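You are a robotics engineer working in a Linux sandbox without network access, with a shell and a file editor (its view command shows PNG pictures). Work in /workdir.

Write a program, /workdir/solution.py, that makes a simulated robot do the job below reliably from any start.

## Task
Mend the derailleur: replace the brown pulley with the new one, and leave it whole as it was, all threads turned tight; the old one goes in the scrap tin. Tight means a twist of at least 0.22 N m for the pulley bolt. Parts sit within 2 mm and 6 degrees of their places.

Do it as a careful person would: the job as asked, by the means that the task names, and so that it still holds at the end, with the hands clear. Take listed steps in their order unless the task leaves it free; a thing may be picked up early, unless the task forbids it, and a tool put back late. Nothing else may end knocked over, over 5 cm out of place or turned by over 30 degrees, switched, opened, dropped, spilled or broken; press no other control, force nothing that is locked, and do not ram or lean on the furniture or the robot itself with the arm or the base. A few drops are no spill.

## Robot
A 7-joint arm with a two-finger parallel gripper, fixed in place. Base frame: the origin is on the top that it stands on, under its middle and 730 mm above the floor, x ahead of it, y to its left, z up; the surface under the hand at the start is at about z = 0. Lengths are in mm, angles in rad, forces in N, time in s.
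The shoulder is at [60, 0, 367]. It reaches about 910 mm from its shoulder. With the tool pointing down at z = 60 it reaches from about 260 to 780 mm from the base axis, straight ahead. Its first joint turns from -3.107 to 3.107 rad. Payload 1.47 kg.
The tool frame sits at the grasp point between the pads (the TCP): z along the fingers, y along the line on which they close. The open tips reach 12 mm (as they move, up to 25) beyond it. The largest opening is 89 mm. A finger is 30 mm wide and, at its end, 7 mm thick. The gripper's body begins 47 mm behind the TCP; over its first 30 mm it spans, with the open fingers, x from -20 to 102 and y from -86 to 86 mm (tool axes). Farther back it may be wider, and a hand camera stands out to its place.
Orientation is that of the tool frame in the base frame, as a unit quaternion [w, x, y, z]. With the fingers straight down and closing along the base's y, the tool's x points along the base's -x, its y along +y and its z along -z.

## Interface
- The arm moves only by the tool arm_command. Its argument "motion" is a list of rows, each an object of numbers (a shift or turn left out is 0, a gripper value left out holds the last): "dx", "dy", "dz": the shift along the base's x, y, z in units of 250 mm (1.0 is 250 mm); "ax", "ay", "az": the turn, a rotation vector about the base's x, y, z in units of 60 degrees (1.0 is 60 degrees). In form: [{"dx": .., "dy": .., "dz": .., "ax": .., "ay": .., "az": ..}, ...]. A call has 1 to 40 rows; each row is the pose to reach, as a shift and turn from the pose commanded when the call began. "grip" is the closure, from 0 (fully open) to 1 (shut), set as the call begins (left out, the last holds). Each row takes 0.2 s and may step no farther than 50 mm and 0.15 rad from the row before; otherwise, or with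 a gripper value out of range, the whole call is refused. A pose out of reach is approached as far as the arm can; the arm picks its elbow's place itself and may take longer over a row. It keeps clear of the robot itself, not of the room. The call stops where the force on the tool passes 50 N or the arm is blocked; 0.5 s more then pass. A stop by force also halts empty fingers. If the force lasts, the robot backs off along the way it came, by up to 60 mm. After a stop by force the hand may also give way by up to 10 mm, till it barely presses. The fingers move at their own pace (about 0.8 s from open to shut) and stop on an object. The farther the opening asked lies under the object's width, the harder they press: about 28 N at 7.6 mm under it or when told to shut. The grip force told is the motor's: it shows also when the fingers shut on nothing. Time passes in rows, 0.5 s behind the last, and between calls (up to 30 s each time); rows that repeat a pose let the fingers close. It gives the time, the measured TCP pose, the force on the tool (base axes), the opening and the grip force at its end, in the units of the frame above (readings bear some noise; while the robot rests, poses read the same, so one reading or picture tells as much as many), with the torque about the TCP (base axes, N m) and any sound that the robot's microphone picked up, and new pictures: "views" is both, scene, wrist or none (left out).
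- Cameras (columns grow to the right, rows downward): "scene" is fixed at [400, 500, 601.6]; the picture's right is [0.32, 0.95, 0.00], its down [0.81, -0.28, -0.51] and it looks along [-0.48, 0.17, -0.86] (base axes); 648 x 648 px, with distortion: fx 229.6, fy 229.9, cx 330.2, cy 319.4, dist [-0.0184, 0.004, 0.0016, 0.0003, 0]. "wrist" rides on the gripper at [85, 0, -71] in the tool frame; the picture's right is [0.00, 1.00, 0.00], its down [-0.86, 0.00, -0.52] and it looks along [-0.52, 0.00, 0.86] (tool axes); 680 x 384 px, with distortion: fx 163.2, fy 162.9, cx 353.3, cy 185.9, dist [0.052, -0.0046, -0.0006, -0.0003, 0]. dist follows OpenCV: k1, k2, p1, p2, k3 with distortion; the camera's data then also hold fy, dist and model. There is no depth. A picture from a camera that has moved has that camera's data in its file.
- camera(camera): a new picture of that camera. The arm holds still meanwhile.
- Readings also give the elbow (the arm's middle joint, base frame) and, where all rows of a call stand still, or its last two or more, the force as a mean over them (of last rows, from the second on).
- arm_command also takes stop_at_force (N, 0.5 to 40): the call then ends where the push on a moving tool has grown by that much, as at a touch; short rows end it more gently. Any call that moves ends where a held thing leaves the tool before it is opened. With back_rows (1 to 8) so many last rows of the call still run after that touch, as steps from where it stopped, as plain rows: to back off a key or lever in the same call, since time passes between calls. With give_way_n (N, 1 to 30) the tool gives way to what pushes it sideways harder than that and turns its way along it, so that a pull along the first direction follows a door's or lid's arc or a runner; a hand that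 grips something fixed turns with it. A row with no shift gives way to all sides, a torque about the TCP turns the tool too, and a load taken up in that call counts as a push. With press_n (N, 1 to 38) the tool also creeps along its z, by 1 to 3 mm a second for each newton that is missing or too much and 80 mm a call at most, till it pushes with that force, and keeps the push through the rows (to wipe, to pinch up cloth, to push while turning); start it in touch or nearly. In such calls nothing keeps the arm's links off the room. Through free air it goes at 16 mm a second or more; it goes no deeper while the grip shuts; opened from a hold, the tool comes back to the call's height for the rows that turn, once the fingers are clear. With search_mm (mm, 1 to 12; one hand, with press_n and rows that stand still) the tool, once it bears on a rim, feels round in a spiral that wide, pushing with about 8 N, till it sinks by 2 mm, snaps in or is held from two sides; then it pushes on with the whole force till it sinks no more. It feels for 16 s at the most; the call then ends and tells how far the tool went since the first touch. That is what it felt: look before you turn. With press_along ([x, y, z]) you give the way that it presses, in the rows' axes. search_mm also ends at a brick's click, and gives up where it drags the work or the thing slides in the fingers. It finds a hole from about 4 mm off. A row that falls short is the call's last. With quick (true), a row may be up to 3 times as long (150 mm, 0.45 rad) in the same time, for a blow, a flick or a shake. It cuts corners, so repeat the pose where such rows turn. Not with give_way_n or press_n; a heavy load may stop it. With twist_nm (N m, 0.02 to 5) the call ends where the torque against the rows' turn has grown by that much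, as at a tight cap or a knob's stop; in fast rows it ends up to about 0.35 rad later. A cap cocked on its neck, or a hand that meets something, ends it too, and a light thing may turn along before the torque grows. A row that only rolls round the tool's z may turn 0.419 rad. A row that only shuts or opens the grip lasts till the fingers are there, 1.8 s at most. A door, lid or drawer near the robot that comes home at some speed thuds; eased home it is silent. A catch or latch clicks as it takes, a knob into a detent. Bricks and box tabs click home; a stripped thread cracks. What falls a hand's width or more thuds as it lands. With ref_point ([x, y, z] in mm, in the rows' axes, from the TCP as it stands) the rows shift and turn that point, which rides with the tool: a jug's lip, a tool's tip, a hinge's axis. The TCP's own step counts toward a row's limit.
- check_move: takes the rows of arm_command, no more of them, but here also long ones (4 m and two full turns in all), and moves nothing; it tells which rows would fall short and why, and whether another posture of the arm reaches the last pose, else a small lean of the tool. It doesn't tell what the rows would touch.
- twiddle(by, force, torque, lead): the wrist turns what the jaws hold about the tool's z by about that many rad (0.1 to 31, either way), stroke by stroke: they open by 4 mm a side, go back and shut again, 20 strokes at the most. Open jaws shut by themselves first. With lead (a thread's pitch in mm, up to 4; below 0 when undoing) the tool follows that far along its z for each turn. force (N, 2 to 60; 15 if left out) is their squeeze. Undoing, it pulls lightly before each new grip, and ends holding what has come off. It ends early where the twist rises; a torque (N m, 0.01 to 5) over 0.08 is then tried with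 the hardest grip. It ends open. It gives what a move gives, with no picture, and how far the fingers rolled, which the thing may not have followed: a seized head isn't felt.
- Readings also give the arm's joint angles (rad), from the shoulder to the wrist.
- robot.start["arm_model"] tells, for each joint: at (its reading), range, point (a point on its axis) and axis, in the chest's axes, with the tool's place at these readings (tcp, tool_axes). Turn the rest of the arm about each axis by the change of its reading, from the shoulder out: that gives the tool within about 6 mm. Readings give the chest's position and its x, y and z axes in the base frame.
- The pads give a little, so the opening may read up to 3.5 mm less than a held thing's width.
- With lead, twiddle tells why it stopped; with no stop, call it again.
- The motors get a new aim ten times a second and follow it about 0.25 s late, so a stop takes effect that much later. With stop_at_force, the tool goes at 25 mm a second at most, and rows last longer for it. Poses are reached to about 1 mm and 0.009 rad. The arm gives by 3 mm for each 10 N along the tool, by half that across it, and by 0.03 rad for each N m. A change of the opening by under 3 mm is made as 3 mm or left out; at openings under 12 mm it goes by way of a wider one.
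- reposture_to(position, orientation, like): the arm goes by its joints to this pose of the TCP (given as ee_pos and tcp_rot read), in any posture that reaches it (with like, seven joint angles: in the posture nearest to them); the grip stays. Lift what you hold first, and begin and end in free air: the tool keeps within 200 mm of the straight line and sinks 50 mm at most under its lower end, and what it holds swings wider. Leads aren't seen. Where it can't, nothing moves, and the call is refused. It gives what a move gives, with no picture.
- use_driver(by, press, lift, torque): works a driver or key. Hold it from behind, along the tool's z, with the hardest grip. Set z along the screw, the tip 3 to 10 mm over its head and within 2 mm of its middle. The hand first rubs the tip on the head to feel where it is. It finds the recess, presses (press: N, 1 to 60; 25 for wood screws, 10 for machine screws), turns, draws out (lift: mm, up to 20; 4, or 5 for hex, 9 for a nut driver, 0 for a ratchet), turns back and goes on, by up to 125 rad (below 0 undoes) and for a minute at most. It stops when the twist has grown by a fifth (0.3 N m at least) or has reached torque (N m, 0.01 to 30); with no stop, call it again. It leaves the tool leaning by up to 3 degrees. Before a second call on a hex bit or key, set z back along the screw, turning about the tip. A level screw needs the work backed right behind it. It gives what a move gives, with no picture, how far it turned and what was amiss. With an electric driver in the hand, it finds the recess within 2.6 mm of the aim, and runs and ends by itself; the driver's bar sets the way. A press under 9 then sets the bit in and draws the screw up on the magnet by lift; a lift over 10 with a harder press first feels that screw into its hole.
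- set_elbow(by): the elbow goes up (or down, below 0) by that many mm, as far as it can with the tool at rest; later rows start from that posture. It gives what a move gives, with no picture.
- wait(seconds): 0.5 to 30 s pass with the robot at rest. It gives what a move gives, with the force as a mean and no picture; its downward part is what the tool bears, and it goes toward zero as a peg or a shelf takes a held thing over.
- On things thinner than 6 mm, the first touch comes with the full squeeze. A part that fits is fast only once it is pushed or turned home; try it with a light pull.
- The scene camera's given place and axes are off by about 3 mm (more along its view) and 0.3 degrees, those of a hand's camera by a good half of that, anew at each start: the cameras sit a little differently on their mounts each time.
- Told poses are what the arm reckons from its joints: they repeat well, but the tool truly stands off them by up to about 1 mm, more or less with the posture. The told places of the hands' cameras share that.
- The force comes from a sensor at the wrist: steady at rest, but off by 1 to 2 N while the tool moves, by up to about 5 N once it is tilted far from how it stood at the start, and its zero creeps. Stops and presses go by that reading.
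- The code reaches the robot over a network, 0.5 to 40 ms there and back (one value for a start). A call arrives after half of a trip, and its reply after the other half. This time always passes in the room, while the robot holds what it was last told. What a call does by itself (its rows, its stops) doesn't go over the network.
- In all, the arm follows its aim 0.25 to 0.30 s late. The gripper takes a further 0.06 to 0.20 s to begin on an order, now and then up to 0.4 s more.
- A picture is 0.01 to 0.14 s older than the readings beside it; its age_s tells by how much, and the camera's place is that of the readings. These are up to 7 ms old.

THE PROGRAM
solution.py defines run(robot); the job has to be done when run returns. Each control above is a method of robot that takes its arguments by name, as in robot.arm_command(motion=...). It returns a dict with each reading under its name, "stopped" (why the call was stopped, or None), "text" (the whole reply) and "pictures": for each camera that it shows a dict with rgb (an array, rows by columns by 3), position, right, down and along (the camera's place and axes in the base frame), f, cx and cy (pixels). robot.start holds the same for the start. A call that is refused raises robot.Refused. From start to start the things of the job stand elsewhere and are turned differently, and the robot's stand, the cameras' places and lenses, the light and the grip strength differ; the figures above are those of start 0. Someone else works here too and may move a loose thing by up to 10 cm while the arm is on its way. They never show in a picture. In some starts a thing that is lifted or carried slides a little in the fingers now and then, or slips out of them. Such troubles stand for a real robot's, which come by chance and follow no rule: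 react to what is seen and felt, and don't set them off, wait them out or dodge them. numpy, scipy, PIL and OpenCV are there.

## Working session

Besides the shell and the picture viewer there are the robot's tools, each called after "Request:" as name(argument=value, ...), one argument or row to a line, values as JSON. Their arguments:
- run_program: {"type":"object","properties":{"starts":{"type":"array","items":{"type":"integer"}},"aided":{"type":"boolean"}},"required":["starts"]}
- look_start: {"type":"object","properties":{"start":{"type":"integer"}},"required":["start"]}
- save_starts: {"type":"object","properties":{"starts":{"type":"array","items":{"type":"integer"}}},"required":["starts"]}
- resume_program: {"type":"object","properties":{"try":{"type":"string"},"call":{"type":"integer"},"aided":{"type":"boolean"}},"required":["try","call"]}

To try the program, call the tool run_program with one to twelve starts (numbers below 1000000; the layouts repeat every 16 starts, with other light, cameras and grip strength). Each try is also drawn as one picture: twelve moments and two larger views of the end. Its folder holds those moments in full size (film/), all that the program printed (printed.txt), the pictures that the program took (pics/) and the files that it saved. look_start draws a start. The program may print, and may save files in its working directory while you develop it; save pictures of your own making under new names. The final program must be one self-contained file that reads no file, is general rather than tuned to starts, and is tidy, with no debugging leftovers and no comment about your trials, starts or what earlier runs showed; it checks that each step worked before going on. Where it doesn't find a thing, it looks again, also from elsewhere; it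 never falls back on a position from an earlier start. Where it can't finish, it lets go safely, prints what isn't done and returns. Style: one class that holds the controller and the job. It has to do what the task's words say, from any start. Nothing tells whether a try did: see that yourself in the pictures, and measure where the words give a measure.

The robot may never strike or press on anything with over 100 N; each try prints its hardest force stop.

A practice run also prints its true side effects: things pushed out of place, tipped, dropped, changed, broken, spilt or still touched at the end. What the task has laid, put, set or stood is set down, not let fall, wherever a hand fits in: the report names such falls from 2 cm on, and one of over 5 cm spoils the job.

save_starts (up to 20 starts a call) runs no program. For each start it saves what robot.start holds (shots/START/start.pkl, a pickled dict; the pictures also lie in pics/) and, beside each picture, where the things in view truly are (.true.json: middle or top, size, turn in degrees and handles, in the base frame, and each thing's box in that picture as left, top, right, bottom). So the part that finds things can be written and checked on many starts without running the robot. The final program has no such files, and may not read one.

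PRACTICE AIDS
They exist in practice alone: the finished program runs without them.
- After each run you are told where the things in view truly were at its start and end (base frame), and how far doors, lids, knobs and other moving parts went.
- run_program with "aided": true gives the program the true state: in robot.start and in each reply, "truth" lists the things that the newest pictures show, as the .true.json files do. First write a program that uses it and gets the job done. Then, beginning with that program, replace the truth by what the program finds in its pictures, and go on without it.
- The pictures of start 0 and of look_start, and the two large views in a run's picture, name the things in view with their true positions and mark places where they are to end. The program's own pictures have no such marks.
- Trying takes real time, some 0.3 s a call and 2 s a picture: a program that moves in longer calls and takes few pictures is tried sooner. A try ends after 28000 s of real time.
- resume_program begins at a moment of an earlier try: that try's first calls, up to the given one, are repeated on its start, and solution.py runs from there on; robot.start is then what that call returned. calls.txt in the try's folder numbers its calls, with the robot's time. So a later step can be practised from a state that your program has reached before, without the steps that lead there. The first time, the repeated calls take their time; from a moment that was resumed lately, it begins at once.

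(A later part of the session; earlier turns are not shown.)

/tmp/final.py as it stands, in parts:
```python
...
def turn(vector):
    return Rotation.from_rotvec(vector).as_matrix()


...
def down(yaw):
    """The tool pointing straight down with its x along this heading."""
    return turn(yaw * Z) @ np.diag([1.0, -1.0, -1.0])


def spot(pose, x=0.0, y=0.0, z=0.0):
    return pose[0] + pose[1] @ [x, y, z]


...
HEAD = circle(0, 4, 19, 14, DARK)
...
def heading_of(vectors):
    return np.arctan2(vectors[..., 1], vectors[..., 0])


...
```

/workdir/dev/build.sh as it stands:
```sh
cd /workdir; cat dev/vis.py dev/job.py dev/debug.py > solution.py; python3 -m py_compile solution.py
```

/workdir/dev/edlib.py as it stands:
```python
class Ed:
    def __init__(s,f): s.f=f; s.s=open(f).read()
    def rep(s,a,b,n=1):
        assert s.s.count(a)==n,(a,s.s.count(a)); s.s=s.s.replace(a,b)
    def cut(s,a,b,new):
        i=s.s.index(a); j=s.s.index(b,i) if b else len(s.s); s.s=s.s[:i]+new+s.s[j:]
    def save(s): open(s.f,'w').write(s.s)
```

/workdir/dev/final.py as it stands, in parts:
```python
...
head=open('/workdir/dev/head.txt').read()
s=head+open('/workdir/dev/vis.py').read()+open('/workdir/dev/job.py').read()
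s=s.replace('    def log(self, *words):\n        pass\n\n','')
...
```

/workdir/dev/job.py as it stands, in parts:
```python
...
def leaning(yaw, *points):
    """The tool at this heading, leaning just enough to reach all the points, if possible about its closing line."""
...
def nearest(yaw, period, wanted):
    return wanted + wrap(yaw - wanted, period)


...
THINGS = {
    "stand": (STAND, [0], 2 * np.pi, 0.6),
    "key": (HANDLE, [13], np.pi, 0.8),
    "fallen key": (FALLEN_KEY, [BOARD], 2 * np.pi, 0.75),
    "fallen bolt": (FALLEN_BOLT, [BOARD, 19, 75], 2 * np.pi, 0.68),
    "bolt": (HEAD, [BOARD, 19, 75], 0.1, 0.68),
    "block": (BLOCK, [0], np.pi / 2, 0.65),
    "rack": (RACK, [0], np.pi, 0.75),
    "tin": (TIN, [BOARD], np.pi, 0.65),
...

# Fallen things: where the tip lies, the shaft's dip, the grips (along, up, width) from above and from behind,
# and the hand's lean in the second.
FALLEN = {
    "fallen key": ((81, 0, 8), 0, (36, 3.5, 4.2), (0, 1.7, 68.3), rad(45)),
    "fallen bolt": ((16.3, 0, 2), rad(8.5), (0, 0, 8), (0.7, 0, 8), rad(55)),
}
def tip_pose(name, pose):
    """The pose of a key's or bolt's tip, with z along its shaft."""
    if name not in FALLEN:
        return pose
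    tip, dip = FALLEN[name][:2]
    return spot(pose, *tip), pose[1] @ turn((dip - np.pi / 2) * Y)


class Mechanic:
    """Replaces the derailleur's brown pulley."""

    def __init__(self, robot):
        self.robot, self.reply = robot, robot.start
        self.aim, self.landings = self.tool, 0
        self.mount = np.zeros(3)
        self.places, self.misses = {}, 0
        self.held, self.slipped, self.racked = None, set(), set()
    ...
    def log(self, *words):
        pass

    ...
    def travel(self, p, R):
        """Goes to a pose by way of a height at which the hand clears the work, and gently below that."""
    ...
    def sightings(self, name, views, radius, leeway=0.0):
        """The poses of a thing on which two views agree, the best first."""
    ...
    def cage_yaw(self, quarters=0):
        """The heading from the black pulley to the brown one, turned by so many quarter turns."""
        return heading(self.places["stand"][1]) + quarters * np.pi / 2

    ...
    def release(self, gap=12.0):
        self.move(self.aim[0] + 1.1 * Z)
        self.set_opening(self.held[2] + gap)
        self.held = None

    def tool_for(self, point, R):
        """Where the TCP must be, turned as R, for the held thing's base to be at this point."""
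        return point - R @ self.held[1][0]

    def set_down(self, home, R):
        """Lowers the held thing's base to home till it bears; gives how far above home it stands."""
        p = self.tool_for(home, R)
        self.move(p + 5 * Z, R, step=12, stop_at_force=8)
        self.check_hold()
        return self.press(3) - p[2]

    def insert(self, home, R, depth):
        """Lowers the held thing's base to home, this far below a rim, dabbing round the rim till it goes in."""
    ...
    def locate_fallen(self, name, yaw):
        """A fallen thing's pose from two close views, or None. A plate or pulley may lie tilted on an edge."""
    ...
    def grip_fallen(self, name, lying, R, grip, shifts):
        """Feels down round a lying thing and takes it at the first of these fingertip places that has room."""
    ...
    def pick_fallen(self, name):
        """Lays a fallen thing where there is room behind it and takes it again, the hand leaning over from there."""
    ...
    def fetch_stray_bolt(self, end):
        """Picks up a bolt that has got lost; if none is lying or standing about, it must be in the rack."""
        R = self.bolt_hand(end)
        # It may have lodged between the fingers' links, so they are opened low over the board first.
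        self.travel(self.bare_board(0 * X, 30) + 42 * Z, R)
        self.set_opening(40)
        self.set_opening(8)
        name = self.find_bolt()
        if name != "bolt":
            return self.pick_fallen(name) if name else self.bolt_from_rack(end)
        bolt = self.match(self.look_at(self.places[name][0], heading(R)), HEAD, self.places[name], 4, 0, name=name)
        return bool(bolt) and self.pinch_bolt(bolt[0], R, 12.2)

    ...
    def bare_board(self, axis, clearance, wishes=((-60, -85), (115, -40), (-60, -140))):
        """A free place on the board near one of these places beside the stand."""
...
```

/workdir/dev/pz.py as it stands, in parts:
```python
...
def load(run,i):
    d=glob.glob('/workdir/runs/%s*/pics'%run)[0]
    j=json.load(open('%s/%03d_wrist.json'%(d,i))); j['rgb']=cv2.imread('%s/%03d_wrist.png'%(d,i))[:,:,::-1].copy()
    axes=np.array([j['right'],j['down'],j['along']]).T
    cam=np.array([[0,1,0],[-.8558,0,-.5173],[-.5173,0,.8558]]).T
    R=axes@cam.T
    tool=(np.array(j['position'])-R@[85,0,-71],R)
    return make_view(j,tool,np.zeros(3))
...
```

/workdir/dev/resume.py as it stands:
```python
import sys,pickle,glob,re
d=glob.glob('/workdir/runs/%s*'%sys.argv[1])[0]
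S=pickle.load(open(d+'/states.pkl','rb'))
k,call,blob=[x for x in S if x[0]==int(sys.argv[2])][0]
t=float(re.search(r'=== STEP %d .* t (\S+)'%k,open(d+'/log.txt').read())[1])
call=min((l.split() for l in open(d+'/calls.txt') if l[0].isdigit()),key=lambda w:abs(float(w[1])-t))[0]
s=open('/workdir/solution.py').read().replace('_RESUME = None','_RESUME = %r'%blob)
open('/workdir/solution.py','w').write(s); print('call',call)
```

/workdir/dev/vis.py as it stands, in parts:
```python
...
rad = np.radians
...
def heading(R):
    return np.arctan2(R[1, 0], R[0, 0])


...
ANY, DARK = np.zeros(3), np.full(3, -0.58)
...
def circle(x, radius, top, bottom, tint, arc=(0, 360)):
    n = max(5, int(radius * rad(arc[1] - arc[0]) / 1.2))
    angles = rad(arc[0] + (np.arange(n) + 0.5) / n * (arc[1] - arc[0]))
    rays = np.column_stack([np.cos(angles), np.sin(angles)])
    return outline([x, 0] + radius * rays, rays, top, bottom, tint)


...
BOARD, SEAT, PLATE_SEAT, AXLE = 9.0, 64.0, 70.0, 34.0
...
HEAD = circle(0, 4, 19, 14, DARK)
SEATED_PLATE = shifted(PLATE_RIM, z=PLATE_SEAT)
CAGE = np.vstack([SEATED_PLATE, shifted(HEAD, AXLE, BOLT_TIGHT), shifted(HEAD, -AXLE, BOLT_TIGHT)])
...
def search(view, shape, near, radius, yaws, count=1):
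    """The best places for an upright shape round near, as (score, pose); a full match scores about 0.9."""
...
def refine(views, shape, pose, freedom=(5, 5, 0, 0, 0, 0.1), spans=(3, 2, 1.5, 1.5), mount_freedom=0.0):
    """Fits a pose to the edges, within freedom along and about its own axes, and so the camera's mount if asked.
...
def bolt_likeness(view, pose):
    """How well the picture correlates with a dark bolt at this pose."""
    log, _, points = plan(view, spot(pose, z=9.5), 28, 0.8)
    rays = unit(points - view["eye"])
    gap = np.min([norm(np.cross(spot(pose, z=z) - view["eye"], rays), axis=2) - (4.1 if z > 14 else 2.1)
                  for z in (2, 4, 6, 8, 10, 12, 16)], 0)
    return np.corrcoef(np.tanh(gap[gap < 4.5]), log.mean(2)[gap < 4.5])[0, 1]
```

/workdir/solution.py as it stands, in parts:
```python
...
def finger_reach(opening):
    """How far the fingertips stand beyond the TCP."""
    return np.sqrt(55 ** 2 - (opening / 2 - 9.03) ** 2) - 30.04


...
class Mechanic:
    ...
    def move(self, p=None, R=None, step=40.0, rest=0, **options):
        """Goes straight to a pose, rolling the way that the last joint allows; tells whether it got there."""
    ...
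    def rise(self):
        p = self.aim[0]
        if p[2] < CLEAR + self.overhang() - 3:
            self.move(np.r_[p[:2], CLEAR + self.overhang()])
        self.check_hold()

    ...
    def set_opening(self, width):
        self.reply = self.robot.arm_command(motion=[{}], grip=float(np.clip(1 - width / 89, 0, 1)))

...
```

View /workdir/v/a.png

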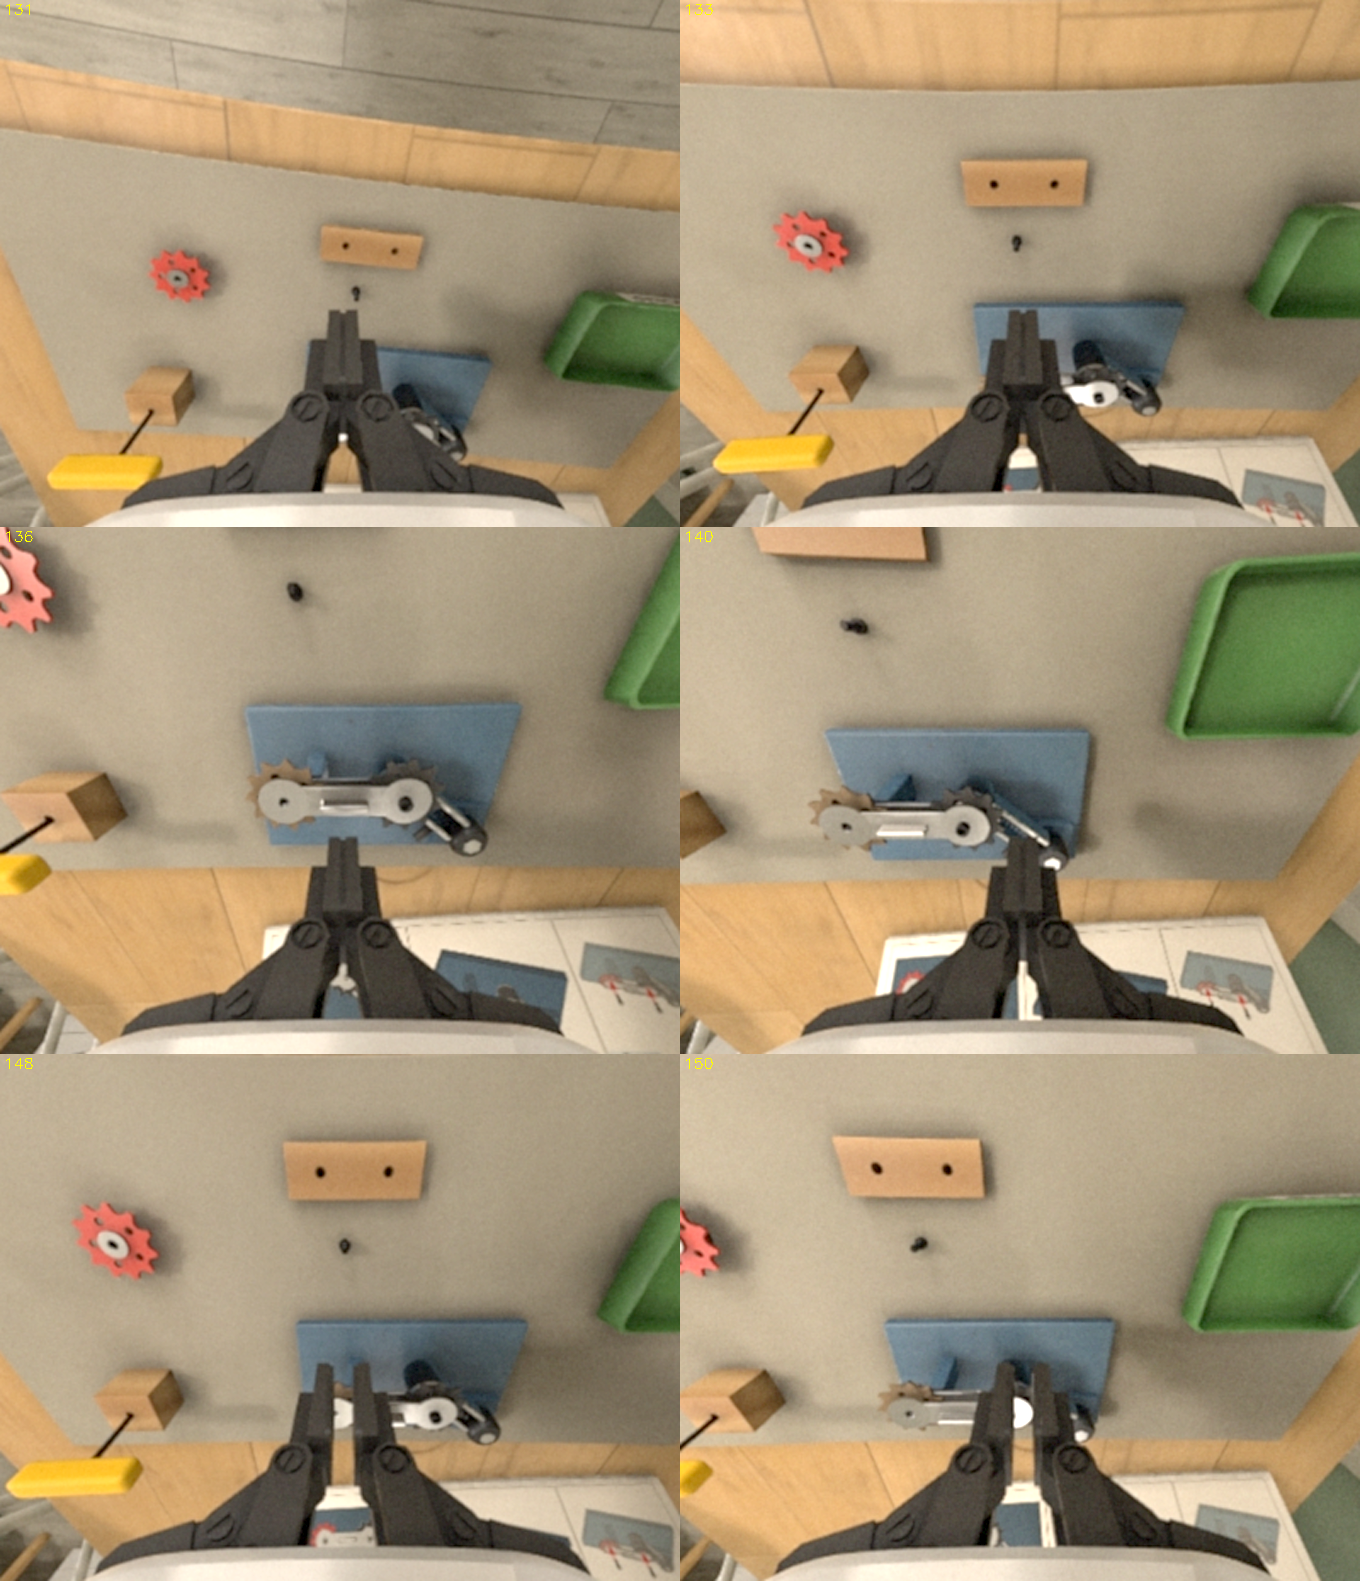

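```bash
cd /workdir; grep -n "def find_bolt" -A 26 dev/job.py; grep -n "def locate_fallen" -A 66 dev/job.py; cat dev/exp_drop.py; cat dev/mkdrop.sh; ls runs | tr '\n' ' ' | cut -c1-3000
```

```text
257:    def find_bolt(self):
258-        """Looks for a stray bolt round the cage and the rack, from close by; tells how it rests, or gives None."""
259-        stand, rack = self.places["stand"], self.places["rack"]
260-        dark_spots = [self.places["new pulley"][0], spot(stand, AXLE), spot(stand, -AXLE),
261-                      *(spot(rack, x) for x in (-46, -20, 20, 46))]
262-        best, found = 0.72, None
263-        for x, y in ((0, -110), (0, -10), (110, -70), (-110, -70), (10, -180), (0, 70)):
264-            views = [self.look_at(spot(stand, x, y), self.cage_yaw(-1), side=side) for side in (-35, 35)]
265-            for name in ("bolt", "fallen bolt"):
266-                for pose in self.sightings(name, views, 130):
267-                    pose = refine(views, THINGS[name][0], pose, (3, 3, 6 * (name in FALLEN), 0, 0, 0.15))[0]
268-                    score = min(bolt_likeness(view, tip_pose(name, pose)) for view in views)
269-                    if score > best and apart(pose[0], dark_spots, 10):
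270-                        best, found, self.places[name] = score, name, pose
271-            self.log("find bolt", best, found, found and self.places[found][0])
272-            if best > 0.86:
273-                break
274-        return found
275-
276-    def match(self, view, shape, pose, radius=6.0, spread=4.0, freedom=(5, 5, 0, 0, 0, 0.1), least=0.5, name=""):
277-        """The pose of a shape near this one, or None where it isn't there."""
278-        own = reframe(view, pose)
279-        score, found = search(own, shape, np.zeros(3), radius, rad(np.arange(-spread, spread + 0.1, 2)))[0]
280-        shift, spin = refine([own], shape, found, freedom)[0]
281-        self.log("match", name, score, spot(pose, *shift)[:2], shift[:2], np.degrees(heading(spin)))
282-        self.misses += score <= least
283-        return (spot(pose, *shift), pose[1] @ spin) if score > least else None
408:    def locate_fallen(self, name, yaw):
409-        """A fallen thing's pose from two close views, or None. A plate or pulley may lie tilted on an edge."""
410-        shape = THINGS[name][0]
411-        views = [self.look_at(self.places[name][0], yaw, back=20, side=side) for side in (-40, 40)]
412-        pose = self.match(views[0], shape, self.places[name], 10, 20, least=0.45, name=name)
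413-        if not pose:
414-            return None
415-        freedom = (8, 8, 10, 0.02 if name in FALLEN else 0.3, 0.25, 0.1)
416-        pose = refine(views, shape, pose, freedom, (5, 5, 3, 2, 1.5, 1.5))[0]
417-        self.log("fallen", pose[0], np.degrees(heading(pose[1])), np.degrees(rotvec(tilt_of(pose))))
418-        return levelled(pose) if name in FALLEN or norm(rotvec(tilt_of(pose))) < rad(4) else pose
419-
420-    def grip_fallen(self, name, lying, R, grip, shifts):
421-        """Feels down round a lying thing and takes it at the first of these fingertip places that has room."""
422-        along, up, width = grip
423-        self.set_opening(width + 8)
424-        for shift in shifts:
425-            p = spot(lying, along, 0, up) - R @ [shift, 0, finger_reach(width)]
426-            self.travel(p + 15 * Z, R)
427-            height = self.creep(p[2] - 1.2)
428-            self.log("crept", shift, self.tool[0] - p, self.reply["joint angles"])
429-            if height < p[2] + 2.5:
430-                return self.grasp(name, tip_pose(name, lying), self.aim[0] + 1.2 * Z, R, width)
431-        return False
432-
433-    def pick_fallen(self, name):
434-        """Lays a fallen thing where there is room behind it and takes it again, the hand leaning over from there."""
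435-        above, behind, lean = FALLEN[name][2:]
436-        centre, axes = self.places["stand"]
437-        ready = self.bare_board(40 * axes[:, 0], 26, ((-70, -95),)) - 31 * axes[:, 0], axes
438-        yaw = nearest(heading(self.places[name][1]), np.pi, heading_of(self.places[name][0] - centre))
439-        lying = self.locate_fallen(name, yaw)
440-        if not lying:
441-            return False
442-        R = leaning(nearest(heading(lying[1]), np.pi, yaw), *(spot(lying, above[0], 0, z) for z in (25, 150)))
443-        shifts = sorted((0, 11, -11), key=lambda shift: round(shift * R[2, 0], 2))
444-        if not self.grip_fallen(name, lying, R, above, shifts):
445-            return False
446-        tip, R = tip_pose(name, ready)
447-        R = R @ self.held[1][1].T
448-        self.travel(self.tool_for(tip + 40 * Z, R), R)
449-        self.set_down(tip, R)
450-        self.release(20)
451-        self.places[name] = ready
452-        lying = self.locate_fallen(name, self.cage_yaw())
453-        if not lying:
454-            return False
455-        R = down(heading(lying[1])) @ turn(lean * Y)
456-        return self.grip_fallen(name, (np.r_[lying[0][:2], BOARD], lying[1]), R, behind, [-15])
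457-
458-    def stand_up(self, home, yaw, depth):
459-        """Sets what was picked up lying upright into a hole, the hand now leaning over from this heading."""
460-        R = turn(yaw * Z) @ self.held[1][1].T
461-        self.travel(self.tool_for(home + (depth + 16) * Z, R), R)
462-        self.log("joints", self.reply["joint angles"])
463-        if not self.insert(home, R, depth):
464-            return False
465-        self.release(21)
466-        self.move(self.aim[0] + 150 * Z)
467-        self.cross(self.aim[0], down(self.cage_yaw()))
468-        return True
469-
470-    # The key.
471-
472-    def take_key(self):
473-        if "key" not in self.places:
474-            self.insist(self.recover_key)


_cross, _steps2 = Mechanic.cross, Mechanic.steps


def _dropping_cross(self, p, R):
    if self.held and _PLAN and _PLAN[0][0] == self.held[0]:
        share = _PLAN.pop(0)[1]
        a = self.aim[0]
        self.move(a + share * (p - a), R if share > 0.5 else None)
        self.log("=== dropped", self.held[0], share)
        self.move(self.aim[0] + 25 * unit(p - a) * (0 < share < 1), step=8, grip=1 - (self.held[2] + 10) / 89)
        self.set_opening(self.held[2] + 10)
        self.set_opening(0)
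        self.check_hold()
    _cross(self, p, R)


Mechanic.cross = _dropping_cross
Mechanic.steps = lambda self: _steps2(self)[:_COUNT]
cd /workdir; sh dev/build.sh; python3 dev/resume.py $1 $2; cat dev/exp_drop.py >> solution.py; echo "_COUNT, _PLAN = $3, $4" >> solution.py
003_start6 004_start6 005_start6 006_start6 007_start6 008_start6 009_start6 010_start6 011_start6 012_start6 013_start6 014_start16 014_start17 014_start18 014_start20 014_start21 014_start23 014_start24 014_start25 014_start26 014_start28 014_start29 014_start31 015_start2 016_start32 016_start33 016_start35 016_start36 016_start37 016_start38 016_start39 016_start40 016_start41 016_start42 016_start45 017_start32 017_start35 017_start36 017_start38 017_start39 017_start41 017_start43 017_start44 017_start46 017_start47 017_start48 017_start49 018_start44 019_start44 020_start37 020_start39 020_start44 020_start50 020_start51 020_start52 020_start53 020_start54 020_start55 020_start56 020_start57 020_start58 021_start58 022_start58 023_start58 024_start44 024_start53 024_start55 025_start59 025_start60 025_start61 025_start62 025_start63 025_start64 025_start65 025_start66 025_start67 025_start68 025_start70 026_start62 027_start62 028_start62 028_start71 029_start62 030_start53 030_start62 030_start64 031_start53 031_start62 031_start64 032_start53 032_start62 032_start64 033_start64 034_start62 034_start64 035_start62 035_start64 036_start62 036_start64 037_start72 037_start73 037_start74 037_start76 037_start77 037_start78 037_start79 037_start80 037_start81 037_start82 037_start84 038_start84 039_start72 040_start72 041_start72 042_start85 042_start86 042_start87 042_start88 042_start89 042_start90 042_start91 042_start92 042_start93 042_start94 042_start95 042_start96 
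```

```bash
cd /workdir; python3 - <<'E'
import sys; sys.path.insert(0,'dev')
from edlib import Ed
e=Ed('dev/vis.py')
e.rep('''SEATED_PLATE = shifted''','''UPTURNED_HEAD = circle(0, 4, 5, 0.5, DARK)
SEATED_PLATE = shifted''')
e.save()
E
head -30 dev/job.py; cat > dev/t25.py <<'E'
import sys; sys.path.insert(0,'dev')
exec(open('dev/vis.py').read()+open('dev/job.py').read())
from pz import load, crop, tile
THINGS["upturned bolt"]=(UPTURNED_HEAD,[BOARD,19,75],0.1,0.55)
FALLEN["upturned bolt"]=((0,0,19),rad(-90),(0,8,4.2),None,None)
m=Mechanic.__new__(Mechanic)
for run,a,b in (('042_start92',148,150),('042_start92',156,159),('042_start92',165,167),('042_start92',176,178),('042_start92',219,221),('042_start92',232,234)):
    views=[load(run,a),load(run,b)]
    print(run,a,b)
    for name in ("bolt","fallen bolt","upturned bolt"):
        for pose in m.sightings(name,views,130):
            p0=pose[0]
            pose=refine(views,THINGS[name][0],pose,(3,3,6*(name=="fallen bolt"),0,0,.15))[0]
            sc=[bolt_likeness(v,tip_pose(name,pose)) for v in views]
            if min(sc)>.55: print('  ',name,pose[0].round(1),np.round(sc,2),round(search(views[0],THINGS[name][0],pose[0],1,[heading(pose[1])])[0][0],2))
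E
python3 dev/t25.py
```

```text
# The arm.

SHOULDER = np.array([60.0, 0.0, 367.0])
CLEAR = 112.0
TIGHT = 0.35


def finger_reach(opening):
    """How far the fingertips stand beyond the TCP."""
    return np.sqrt(55 ** 2 - (opening / 2 - 9.03) ** 2) - 30.04


def bearing(p):
    return heading_of(p - SHOULDER)


def stretch(p, R):
    """The distance from the shoulder to the wrist with the tool at this pose."""
    out = unit((p - SHOULDER) * [1, 1, 0])
    return norm(p - 247 * R[:, 2] - 76 * unit(out - (out @ R[:, 2]) * R[:, 2]) - SHOULDER)


def leaning(yaw, *points):
    """The tool at this heading, leaning just enough to reach all the points, if possible about its closing line."""
    closing, across = down(yaw)[:, 1], down(bearing(points[0]))[:, 1]
    for axis in (closing * np.copysign(1, closing @ across), across):
        for lean in rad(np.arange(0, 31)):
            R = turn(lean * axis) @ down(yaw)
042_start92 148 150
   fallen bolt [361.2 635.5  14.7] [0.76 0.74] 0.79
   fallen bolt [361.2 635.6  14.8] [0.76 0.74] 0.8
   fallen bolt [352.9 626.5  12.9] [0.73 0.81] 0.74
   fallen bolt [352.6 626.1  12.8] [0.73 0.82] 0.73
   fallen bolt [241.9 612.5  16.4] [0.71 0.7 ] 0.68
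   fallen bolt [238.1 612.   10.7] [0.7  0.72] 0.67
   upturned bolt [341.7 646.4   9. ] [0.74 0.61] 0.91
   upturned bolt [312.8 676.3   9. ] [0.8  0.63] 0.89
   upturned bolt [292.9 636.4   9. ] [0.98 0.94] 0.78
042_start92 156 159
   fallen bolt [326.8 636.   20.2] [0.69 0.66] 0.76
   fallen bolt [335.1 629.7   7.5] [0.68 0.6 ] 0.76
   fallen bolt [301.9 698.2  12.2] [0.63 0.58] 0.72
   upturned bolt [292.6 636.5   9. ] [0.92 0.95] 0.68
   upturned bolt [341.4 647.3   9. ] [0.56 0.68] 0.56
042_start92 165 167
   fallen bolt [357.1 630.9  13. ] [0.63 0.72] 0.7
   fallen bolt [459.5 607.5  18.2] [0.65 0.6 ] 0.71
   upturned bolt [312.5 676.5   9. ] [0.71 0.63] 0.83
   upturned bolt [341.1 648.1   9. ] [0.69 0.67] 0.78
   upturned bolt [293.1 636.8   9. ] [0.94 0.92] 0.67
   upturned bolt [293.1 636.8   9. ] [0.94 0.92] 0.68
042_start92 176 178
   upturned bolt [293.4 633.6   9. ] [0.95 0.95] 0.77
042_start92 219 221
   fallen bolt [361.8 635.6  13.8] [0.76 0.78] 0.77
   fallen bolt [353.9 627.2  13.2] [0.71 0.83] 0.73
   fallen bolt [363.3 636.9  14.3] [0.68 0.74] 0.76
   upturned bolt [341.8 648.3   9. ] [0.72 0.75] 0.89
   upturned bolt [313.2 676.5   9. ] [0.76 0.65] 0.93
   upturned bolt [340.8 647.3  19. ] [0.66 0.63] 0.81
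   upturned bolt [373.1 553.6   9. ] [0.93 0.91] 0.81
042_start92 232 234
   fallen bolt [349.8 623.1  12.9] [0.69 0.7 ] 0.85
   fallen bolt [359.8 632.9  13.3] [0.73 0.65] 0.87
   fallen bolt [359.6 633.1  12.9] [0.71 0.65] 0.87
   fallen bolt [343.6 484.7  16.4] [0.64 0.56] 0.81
   upturned bolt [267.6 525.1  75. ] [0.66 0.67] 0.89
   upturned bolt [373.2 553.2   9. ] [0.96 0.93] 0.84
```

```bash
cd /workdir; python3 - <<'E'
import sys; sys.path.insert(0,'dev')
from edlib import Ed
e=Ed('dev/job.py')
e.rep('''    "bolt": (HEAD, [BOARD, 19, 75], 0.1, 0.68),
''','''    "bolt": (HEAD, [BOARD, 19, 75], 0.1, 0.68),
    "upturned bolt": (UPTURNED_HEAD, [BOARD, 19, 75], 0.1, 0.55),
''')
e.cut('# Fallen things: where the tip lies','class Mechanic','''# Where a thing's tip is when it is not upright, and how its shaft dips toward there.
TIPS = {"fallen key": ((81, 0, 8), 0), "fallen bolt": ((16.3, 0, 2), rad(8.5)), "upturned bolt": ((0, 0, 19), rad(-90))}

# Lying things: the grips (along, up, width) from above, across and then lengthwise; the grip from behind, its lean.
FALLEN = {
    "fallen key": ([(36, 3.5, 4.2)], (0, 1.7, 68.3), rad(45)),
    "fallen bolt": ([(0, 0, 8), (6.8, 0, 19)], (0.7, 0, 8), rad(55)),
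}


def tip_pose(name, pose):
    """The pose of a key's or bolt's tip, with z along its shaft."""
    if name not in TIPS:
        return pose
    tip, dip = TIPS[name]
    return spot(pose, *tip), pose[1] @ turn((dip - np.pi / 2) * Y)


''')
e.rep('''for name in ("bolt", "fallen bolt"):''','''for name in ("bolt", "upturned bolt", "fallen bolt"):''')
e.cut('    def pick_fallen','        tip, R = tip_pose(name, ready)','''    def pick_fallen(self, name):
        """Lays a fallen thing where there is room behind it and takes it again, the hand leaning over from there."""
        grips, behind, lean = FALLEN[name]
        centre, axes = self.places["stand"]
        ready = self.bare_board(40 * axes[:, 0], 26, ((-70, -95),)) - 31 * axes[:, 0], axes
        outward = heading_of(self.places[name][0] - centre)
        for quarters, grip in enumerate(grips):
            lying = self.locate_fallen(name, nearest(heading(self.places[name][1]), np.pi, outward))
            if not lying:
                return False
            yaw = nearest(heading(lying[1]) + quarters * np.pi / 2, np.pi, outward)
            R = leaning(yaw, *(spot(lying, grip[0], 0, z) for z in (25, 150)))
            shifts = sorted((0, 11, -11, 13.5, -13.5)[:3 + 2 * quarters], key=lambda shift: round(shift * R[2, 0], 2))
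            if self.grip_fallen(name, lying, R, grip, shifts):
                break
        else:
            return False
''')
e.rep('''    def stand_up(self''','''    def lay_bolt_down(self):
        """Takes a bolt that stands on its head by the shank and lets it keel over on the bare board."""
        standing, axes = self.places["upturned bolt"], self.places["stand"][1]
        place = self.bare_board(40 * axes[:, 0], 26, ((-70, -95),)) - 31 * axes[:, 0]
        R = leaning(self.cage_yaw(-1), *(spot(standing, z=z) for z in (35, 150)))
        if not self.grip_fallen("upturned bolt", standing, R, (0, 12.5, 4.2), [-10]):
            return False
        R = down(self.cage_yaw()) @ turn(rad(55) * Y)
        self.travel(self.tool_for(place + 50 * Z, R), R)
        self.set_down(place + 14 * Z, R)
        self.release(20)
        self.places["fallen bolt"] = place + 14 * axes[:, 0], axes @ turn(np.pi * Z)
        return True

    def stand_up(self''')
e.rep('''        if name != "bolt":
            return self.pick_fallen(name) if name''','''        if name == "upturned bolt":
            return self.lay_bolt_down() and self.pick_fallen("fallen bolt")
        if name != "bolt":
            return self.pick_fallen(name) if name''')
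e.save()
E
cat > dev/exp_skip.py <<'E'


_steps3 = Mechanic.steps
Mechanic.steps = lambda self: [_steps3(self)[k] for k in _KEEP]
E
sh dev/build.sh; cat dev/exp_skip.py >> solution.py; echo "_KEEP=[0,4]" >> solution.py; python3 dev/final.py /tmp/f.py; cat dev/lg.sh; cat dev/rk.sh
```

```text
unused in search {'score'}
1265 lines
# usage: lg.sh RUN [fromstep] ; compact log
cut -c1-${W:-190} runs/$1/log.txt | awk -v s="STEP ${2:-1} " 'index($0,s){p=1} p' | grep -v "match stand\|survey\|match block\|match key\|match cage\|match rack" | awk '/inspect key/{a=$1; getline; sub(/.*hold key/,""); print a, "key", $0; next}{print}' | sed 's/the commanded pose.*//'
for d in runs/$1_*; do echo "== $d"; sed -n '/dropped/,$p' $d/log.txt | grep -v "STOP arm_command stopped in row [0-9]*: the force\|match\|survey\|hold\|inspect\|bare\|key lean\|grasp key\|^  \|SOUND" | cut -c1-125 | awk '/dab/{n++; l=$0; next} n{print n" dabs: "l; n=0} {print} END{if(n)print n" dabs: "l}' | head -${N:-26}; done
```

Request:
resume_program(
  try="042_start92",
  call=108,
)

```text
start 92: the program ran to its end; ended at 501 s after 112 calls; force stops 0; side effects: none; picture: runs/043_start92/film.png
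truly, at the start (base frame, mm): black pulley middle [268.0, 524.0, 68.0], turned 135.0 degrees; new pulley middle [194.0, 739.0, 23.0], turned 135.0 degrees; cage plate middle [244.0, 548.0, 77.0], turned 135.0 degrees; pulley bolt middle [268.0, 524.0, 70.0], turned 135.0 degrees; pulley bolt middle [220.0, 572.0, 70.0], turned 135.0 degrees; brown pulley middle [220.0, 572.0, 68.0], turned 135.0 degrees; scrap tin top [456.0, 449.0, 13.0], turned 135.0 degrees; derailleur leaflet middle [132.0, 258.0, 133.0], turned 141.0 degrees
truly, at the end (base frame, mm): black pulley middle [267.0, 525.0, 68.0], turned 135.0 degrees; new pulley middle [194.0, 739.0, 23.0], turned 135.0 degrees; cage plate middle [243.0, 549.0, 77.0], turned 135.0 degrees; pulley bolt middle [268.0, 524.0, 70.0], turned 169.0 degrees; pulley bolt middle [314.0, 676.0, 19.0], turned -118.0 degrees; brown pulley middle [219.0, 572.0, 68.0], turned 134.0 degrees; scrap tin top [456.0, 449.0, 13.0], turned 135.0 degrees; repair board middle [272.0, 577.0, 22.0], turned 135.0 degrees; clamped derailleur middle [249.0, 518.0, 38.0], turned 135.0 degrees; tee handle hex key middle [82.0, 669.0, 58.0], turned 135.0 degrees; scrap tin middle [456.0, 449.0, 21.0], turned 135.0 degrees
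The pulley is replaced and both bolts are tight.
```

```bash
cd /workdir; sed -n '/STEP 4/,$p' runs/043_start92/log.txt | cut -c1-170 | grep -v "match stand\|match rack"
```

```text
18/5 === STEP 4 bolt_to_rack [1.00] t 314.50
22/7 match cage 0.91 [244.1 547.8] [-0.77 0.00] -0.08
22/7 match head 0.43 [220.1 571.7] [-0.12 0.04] -0.00
24/8 match cage 0.92 [244.2 547.6] [-0.82 0.14] 0.00
24/8 match head 0.44 [219.6 572.5] [0.96 -0.16] -0.00
26/9 bare board [346.3 566.0 9.00] [346.3 566.0 9.00]
35/11 survey bolt [0.80 0.75 0.61] [296.7 637.6 9.00]
35/11 survey upturned bolt [0.93 0.91 0.86] [343.1 647.0 9.00]
35/11 survey fallen bolt [0.82 0.82 0.81] [353.6 627.4 19.0]
35/11 find bolt 0.95 upturned bolt [294.3 635.7 9.00]
37/12 bare board [360.4 566.0 9.00] [360.4 566.0 9.00]
41/12 crept -10 [-0.36 -0.30 -0.72] [1.32 1.17 -0.19 1.05 0.21 0.93 0.34]
43/12 grasp upturned bolt [0.32 0.26 0.52] 4.10 [1.40 1.10 2.40] 25.60
43/12    hold upturned bolt [-10.3 0.08 18.7] [-68.7 166.2 -0.18]
53/13 bare board [360.4 566.0 9.00] [396.4 576.0 9.00]
57/15 match fallen bolt 0.98 [376.8 551.4] [4.88 1.29] 0.43
57/15 fallen [377.4 551.0 9.44] -45.61 [-3.68 -3.88 0.01]
61/15    STOP arm_command stopped in row 27: the force on the tool changed by as much as was ask [377.7 551.1 34.4] [-0.30 -0.10 0.80] 16.00
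61/15 crept 0 [0.30 0.12 0.23] [1.39 1.06 -0.46 1.39 0.57 0.82 1.54]
63/15 grasp fallen bolt [-0.30 -0.20 -0.40] 8.00 [0.00 0.40 0.20] 27.70
63/15    hold fallen bolt [16.3 0.09 23.7] [-0.32 81.5 0.20]
75/17 match fallen bolt 0.98 [419.2 553.3] [-1.14 -0.08] 1.95
75/17 fallen [418.8 553.4 10.6] 136.62 [-2.71 -2.88 0.00]
79/17    STOP arm_command stopped in row 27: the force on the tool changed by as much as was ask [426.5 546.3 35.2] [-0.30 0.30 0.90] 16.00
79/17 crept -15 [-0.23 0.44 -0.27] [0.40 1.35 0.55 1.12 0.48 1.01 -2.10]
81/17 grasp fallen bolt [0.30 0.30 -0.30] 8.00 [0.00 0.20 0.10] 28.60
81/17    hold fallen bolt [-5.15 -0.43 36.4] [-0.28 26.6 0.06]
84/17 joints [1.48 0.96 -0.03 1.20 -0.34 1.30 -0.77]
86/17 dab fallen bolt [-0.13 0.15 -0.81] [-0.20 0.30 1.90]
90/17 RETRY bolt_to_rack
95/19 match cage 0.86 [244.0 547.9] [-0.91 -0.10] 0.34
95/19 match head 0.94 [218.6 572.0] [0.95 0.80] -0.00
100/19 grasp bolt [-0.08 0.44 -0.33] 8.00 [0.20 1.20 1.70] 27.90
100/19    hold bolt [-0.42 0.38 36.0] [-0.02 -0.26 0.03]
101/19 twiddle 475.00 it has come off its thread and is still held 36.00 [0.42 0.44 42.1] 8.00 -3.67
101/19    hold bolt [0.65 -0.01 36.5] [-0.14 0.18 -0.00]
107/20 inspect [0.79 0.47 0.43 0.41 0.13 0.06 0.20] 0.90 [-0.66 -0.01 0.00]
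107/20    hold bolt [-0.01 -0.00 36.5] [-0.14 0.18 -0.00]
109/20 dab bolt [0.21 0.44 -1.07] [0.00 0.00 0.90]
```

```bash
cd /workdir; cat > dev/exp_wall.py <<'E'


_lay = Mechanic.lay_bolt_down


def _lay_and_push(self):
    _lay(self)
    stand = self.places["stand"]
    for axis, goal in _PUSH:
        lying = self.locate_fallen("fallen bolt", self.cage_yaw())
        at = (spot(lying, 6) - stand[0]) @ stand[1]
        way = np.sign(goal - at[axis])
        R = down(self.cage_yaw(2 if axis else -1))
        a, b = at.copy(), at.copy()
        a[axis] -= way * 25
        b[axis] = goal - way * (7 + (4 if axis else 9.5))
        a[2] = b[2] = BOARD + 1.2 + finger_reach(0)
        self.set_opening(0)
        R = leaning(heading(R), spot(stand, *a), spot(stand, *b), spot(stand, *a) + 120 * Z) if axis == 0 else R
        self.travel(spot(stand, *a), R)
        self.move(spot(stand, *b), step=3, stop_at_force=4)
        self.move(self.aim[0] - way * 3 * stand[1][:, axis])
        self.rise()
        at[axis] = goal
        self.places["fallen bolt"] = (spot(stand, *at[:2], BOARD) - 6 * lying[1][:, 0], lying[1])
    self.log("=== dropped at wall")
    return False


Mechanic.lay_bolt_down = _lay_and_push
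E
sh dev/build.sh; cat dev/exp_skip.py dev/exp_wall.py >> solution.py; echo "_KEEP=[0,4]; _PUSH=[(0,-20),(1,-44.2)]" >> solution.py
```

```text
(no output)
```

Request:
resume_program(
  try="042_start92",
  call=108,
)

```text
start 92: the program ran to its end; ended at 562 s after 145 calls; force stops 0; side effects: none; picture: runs/044_start92/film.png
truly, at the start (base frame, mm): black pulley middle [268.0, 524.0, 68.0], turned 135.0 degrees; new pulley middle [194.0, 739.0, 23.0], turned 135.0 degrees; cage plate middle [244.0, 548.0, 77.0], turned 135.0 degrees; pulley bolt middle [268.0, 524.0, 70.0], turned 135.0 degrees; pulley bolt middle [220.0, 572.0, 70.0], turned 135.0 degrees; brown pulley middle [220.0, 572.0, 68.0], turned 135.0 degrees; scrap tin top [456.0, 449.0, 13.0], turned 135.0 degrees; derailleur leaflet middle [132.0, 258.0, 133.0], turned 141.0 degrees
truly, at the end (base frame, mm): black pulley middle [268.0, 524.0, 68.0], turned 135.0 degrees; new pulley middle [194.0, 739.0, 23.0], turned 135.0 degrees; cage plate middle [244.0, 549.0, 77.0], turned 135.0 degrees; pulley bolt middle [315.0, 675.0, 19.0], turned 1.0 degrees; brown pulley middle [220.0, 573.0, 68.0], turned 135.0 degrees; scrap tin top [456.0, 449.0, 13.0], turned 135.0 degrees; repair board middle [272.0, 577.0, 22.0], turned 135.0 degrees; clamped derailleur middle [249.0, 518.0, 38.0], turned 135.0 degrees; tee handle hex key middle [81.0, 667.0, 58.0], turned 135.0 degrees; scrap tin middle [456.0, 449.0, 21.0], turned 135.0 degrees
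The pulley is replaced and both bolts are tight.
```

```bash
cd /workdir; sed -n '/dropped/,$p' runs/044_start92/log.txt | cut -c1-150 | grep -v "match stand\|match rack\|survey\|hold\|bare" | head -60
```

```text
71/16 === dropped at wall
71/16 RETRY bolt_to_cage
73/17 match cage 0.93 [244.4 547.5] [-1.02 -0.07] -0.02
73/17 match head 0.45 [220.3 571.5] [-0.00 0.06] -0.00
84/20 find bolt 0.90 fallen bolt [320.7 585.3 9.23]
90/23 match fallen bolt 0.98 [320.6 584.9] [-0.07 -0.38] -0.84
90/23 fallen [321.9 585.0 10.2] -4.32 [-0.99 -8.79 -0.03]
94/23 crept 0 [0.32 -0.10 -0.67] [1.19 1.00 -0.06 1.39 0.07 0.75 1.18]
96/23 grasp fallen bolt [0.26 -0.05 0.06] 8.00 [0.00 0.10 0.10] 27.60
108/25 match fallen bolt 0.98 [408.8 544.7] [-1.32 0.45] -0.46
108/25 fallen [407.9 545.4 9.11] 134.62 [6.42 6.10 -0.01]
112/25    STOP arm_command stopped in row 27: the force on the tool changed by as much as was ask [415.7 537.7 35.4] [-0.30 0.50 1.20] 16.40
112/25 crept -15 [0.06 0.14 -0.07] [0.19 1.42 0.83 1.29 0.13 0.86 -1.94]
114/25 grasp fallen bolt [0.20 -0.10 -0.30] 8.00 [-0.30 0.50 0.20] 27.70
117/25 joints [1.31 0.97 0.25 1.19 -0.56 1.36 -0.65]
119/25 dab fallen bolt [-0.44 0.53 -1.35] [-0.10 0.50 1.50]
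123/25 RETRY bolt_to_rack
128/27 match cage 0.82 [243.9 548.1] [-0.55 0.64] 1.23
128/27 match head 0.95 [218.8 571.9] [0.62 0.28] -0.00
133/27 grasp bolt [-0.54 -0.30 -0.03] 8.00 [-0.10 0.90 0.30] 28.30
134/27 twiddle 536.90 it has come off its thread and is still held 36.30 [1.26 2.00 43.2] 8.00 -3.84
140/28 inspect [0.59 0.37 0.27 0.11 0.05 0.08 0.19] 0.68 [-1.06 -0.43 0.00]
142/28    STOP arm_command stopped in row 27: the force on the tool changed by as much as was ask [312.0 672.3 44.3] [0.10 0.40 0.50] 8.00
142/28 dab bolt [0.76 0.07 -1.14] [0.10 0.40 0.50]
```

```bash
cd /workdir; cat > dev/exp_wall.py <<'E'


_lay, _stand_up = Mechanic.lay_bolt_down, Mechanic.stand_up


def _place_at_wall(self, x, y, side):
    stand = self.places["stand"]
    lying = self.locate_fallen("fallen bolt", self.cage_yaw())
    yaw = nearest(heading(lying[1]) + np.pi / 2, np.pi, self.cage_yaw(-1))
    R = leaning(yaw, *(spot(lying, 6, 0, z) for z in (25, 150)))
    ok = self.grip_fallen("fallen bolt", lying, R, (6.8, 0, 19), [-13 * side])
    self.log("lengthwise", ok)
    goal = spot(stand, x, y, BOARD), stand[1] @ turn(nearest(heading(lying[1]) - self.cage_yaw(), np.pi, 0) * Z + (np.pi * Z if np.cos(heading(lying[1]) - self.cage_yaw()) < 0 else 0))
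    tip, R = tip_pose("fallen bolt", goal)
    R = R @ self.held[1][1].T
    self.travel(self.tool_for(tip + 40 * Z, R), R)
    self.log("set", self.set_down(tip, R))
    self.release(10)
    self.rise()
    self.log("=== dropped at wall", goal[0])


def _lay_and_place(self):
    _lay(self)
    _place_at_wall(self, *_WALL)
    return False


Mechanic.lay_bolt_down = _lay_and_place
E
sh dev/build.sh; cat dev/exp_skip.py dev/exp_wall.py >> solution.py; echo "_KEEP=[0,4]; _WALL=(-10,-45.3,1)" >> solution.py
```

```text
(no output)
```

Request:
resume_program(
  try="042_start92",
  call=108,
)

```text
start 92: the program ran to its end; ended at 670 s after 196 calls; force stops 0; side effects: none; picture: runs/045_start92/film.png
truly, at the start (base frame, mm): black pulley middle [268.0, 524.0, 68.0], turned 135.0 degrees; new pulley middle [194.0, 739.0, 23.0], turned 135.0 degrees; cage plate middle [244.0, 548.0, 77.0], turned 135.0 degrees; pulley bolt middle [268.0, 524.0, 70.0], turned 135.0 degrees; pulley bolt middle [220.0, 572.0, 70.0], turned 135.0 degrees; brown pulley middle [220.0, 572.0, 68.0], turned 135.0 degrees; scrap tin top [456.0, 449.0, 13.0], turned 135.0 degrees; derailleur leaflet middle [132.0, 258.0, 133.0], turned 141.0 degrees
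truly, at the end (base frame, mm): black pulley middle [268.0, 524.0, 68.0], turned 136.0 degrees; new pulley middle [194.0, 739.0, 23.0], turned 135.0 degrees; cage plate middle [244.0, 548.0, 77.0], turned 135.0 degrees; pulley bolt middle [268.0, 524.0, 70.0], turned 169.0 degrees; pulley bolt middle [314.0, 676.0, 19.0], turned -135.0 degrees; brown pulley middle [220.0, 572.0, 68.0], turned 139.0 degrees; scrap tin top [456.0, 449.0, 13.0], turned 135.0 degrees; repair board middle [272.0, 577.0, 22.0], turned 135.0 degrees; clamped derailleur middle [249.0, 518.0, 38.0], turned 135.0 degrees; tee handle hex key middle [81.0, 668.0, 58.0], turned 135.0 degrees; scrap tin middle [456.0, 449.0, 21.0], turned 135.0 degrees
The pulley is replaced and both bolts are tight.
```

```bash
cd /workdir; grep -B4 "lengthwise\| set " runs/045_start92/log.txt | cut -c1-150; sed -n '/dropped/,$p' runs/045_start92/log.txt | cut -c1-150 | grep -v "match stand\|match rack\|survey\|hold\|bare\|STOP" | head -50
```

```text
55/14 fallen [375.3 551.7 10.5] -44.64 [-5.26 -5.43 0.00]
59/14 crept -13 [-0.38 -0.03 -1.42] [0.98 1.03 0.07 1.35 -0.09 0.77 0.29]
61/14 grasp fallen bolt [0.11 0.03 -0.15] 19.20 [0.00 0.00 0.40] 28.00
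61/14    hold fallen bolt [-12.9 9.45 22.8] [-63.0 62.9 73.4]
61/14 lengthwise True
66/14 set 1.36
69/14 === dropped at wall [282.8 573.3 9.00]
69/14 RETRY bolt_to_cage
71/15 match cage 0.92 [244.0 547.7] [-0.94 -0.04] -0.13
71/15 match head 0.50 [219.8 572.2] [0.37 -0.18] -0.00
82/18 find bolt 0.72 None None
86/20 find bolt 0.75 fallen bolt [284.1 573.7 9.19]
90/22 find bolt 0.75 fallen bolt [284.1 573.7 9.19]
94/24 find bolt 0.75 fallen bolt [284.1 573.7 9.19]
98/26 find bolt 0.75 fallen bolt [284.1 573.7 9.19]
102/28 find bolt 0.75 fallen bolt [284.1 573.7 9.19]
108/31 match fallen bolt 0.95 [283.8 573.3] [0.02 -0.52] 2.58
108/31 fallen [284.2 572.2 8.02] -37.28 [-7.85 -9.06 -0.08]
112/31 crept 0 [0.34 1.13 17.0] [1.32 0.90 -0.15 1.55 0.20 0.71 1.73]
116/31 crept 11 [0.29 0.37 18.1] [1.34 0.91 -0.15 1.53 0.18 0.72 1.75]
120/31 crept -11 [0.69 1.39 15.0] [1.31 0.90 -0.15 1.56 0.18 0.70 1.73]
125/33 match fallen bolt 0.95 [283.4 572.6] [0.29 -1.30] 5.68
125/33 fallen [283.7 572.1 7.97] -37.15 [-6.81 -7.67 -0.07]
129/33 crept 0 [-0.14 0.10 13.1] [1.08 0.90 0.13 1.56 -0.15 0.69 0.36]
133/33 crept 11 [0.31 0.07 13.1] [1.07 0.87 0.14 1.62 -0.16 0.67 0.37]
137/33 crept -11 [-0.28 0.03 12.9] [1.07 0.93 0.14 1.50 -0.17 0.72 0.36]
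141/33 crept 13.50 [-0.28 0.16 60.6] [1.06 0.76 0.16 1.66 -0.17 0.73 0.37]
145/33 crept -13.50 [-0.39 -0.26 0.97] [1.07 0.96 0.14 1.49 -0.18 0.71 0.37]
147/33 grasp fallen bolt [0.00 -0.10 -0.10] 19.20 [-0.20 0.30 0.10] 28.20
159/35 match fallen bolt 0.98 [381.4 543.2] [-0.48 1.14] -0.54
159/35 fallen [380.7 543.7 9.27] 133.98 [2.89 2.96 0.00]
163/35 crept -15 [0.13 -0.31 0.03] [0.13 1.41 0.89 1.44 0.06 0.75 -1.89]
165/35 grasp fallen bolt [0.10 0.90 -0.30] 8.00 [-0.10 0.30 0.20] 27.60
168/35 joints [1.29 0.98 0.28 1.20 -0.60 1.36 -0.64]
170/35 dab fallen bolt [-0.27 0.11 -1.25] [-0.30 0.40 1.80]
174/35 RETRY bolt_to_rack
179/37 match cage 0.82 [243.7 547.8] [-0.69 -0.23] -0.30
179/37 match head 0.95 [218.5 571.6] [0.68 1.26] -0.00
184/37 grasp bolt [-0.33 0.27 0.07] 8.00 [0.30 -0.30 0.40] 27.60
185/37 twiddle 644.20 it has come off its thread and is still held 36.40 [0.57 1.17 41.7] 8.00 -6.98
191/38 inspect [0.69 0.44 0.35 0.25 0.11 0.03 0.18] 0.82 [-0.49 -0.32 0.00]
193/38 dab bolt [-0.07 -0.05 -1.70] [-0.20 0.20 0.70]
```

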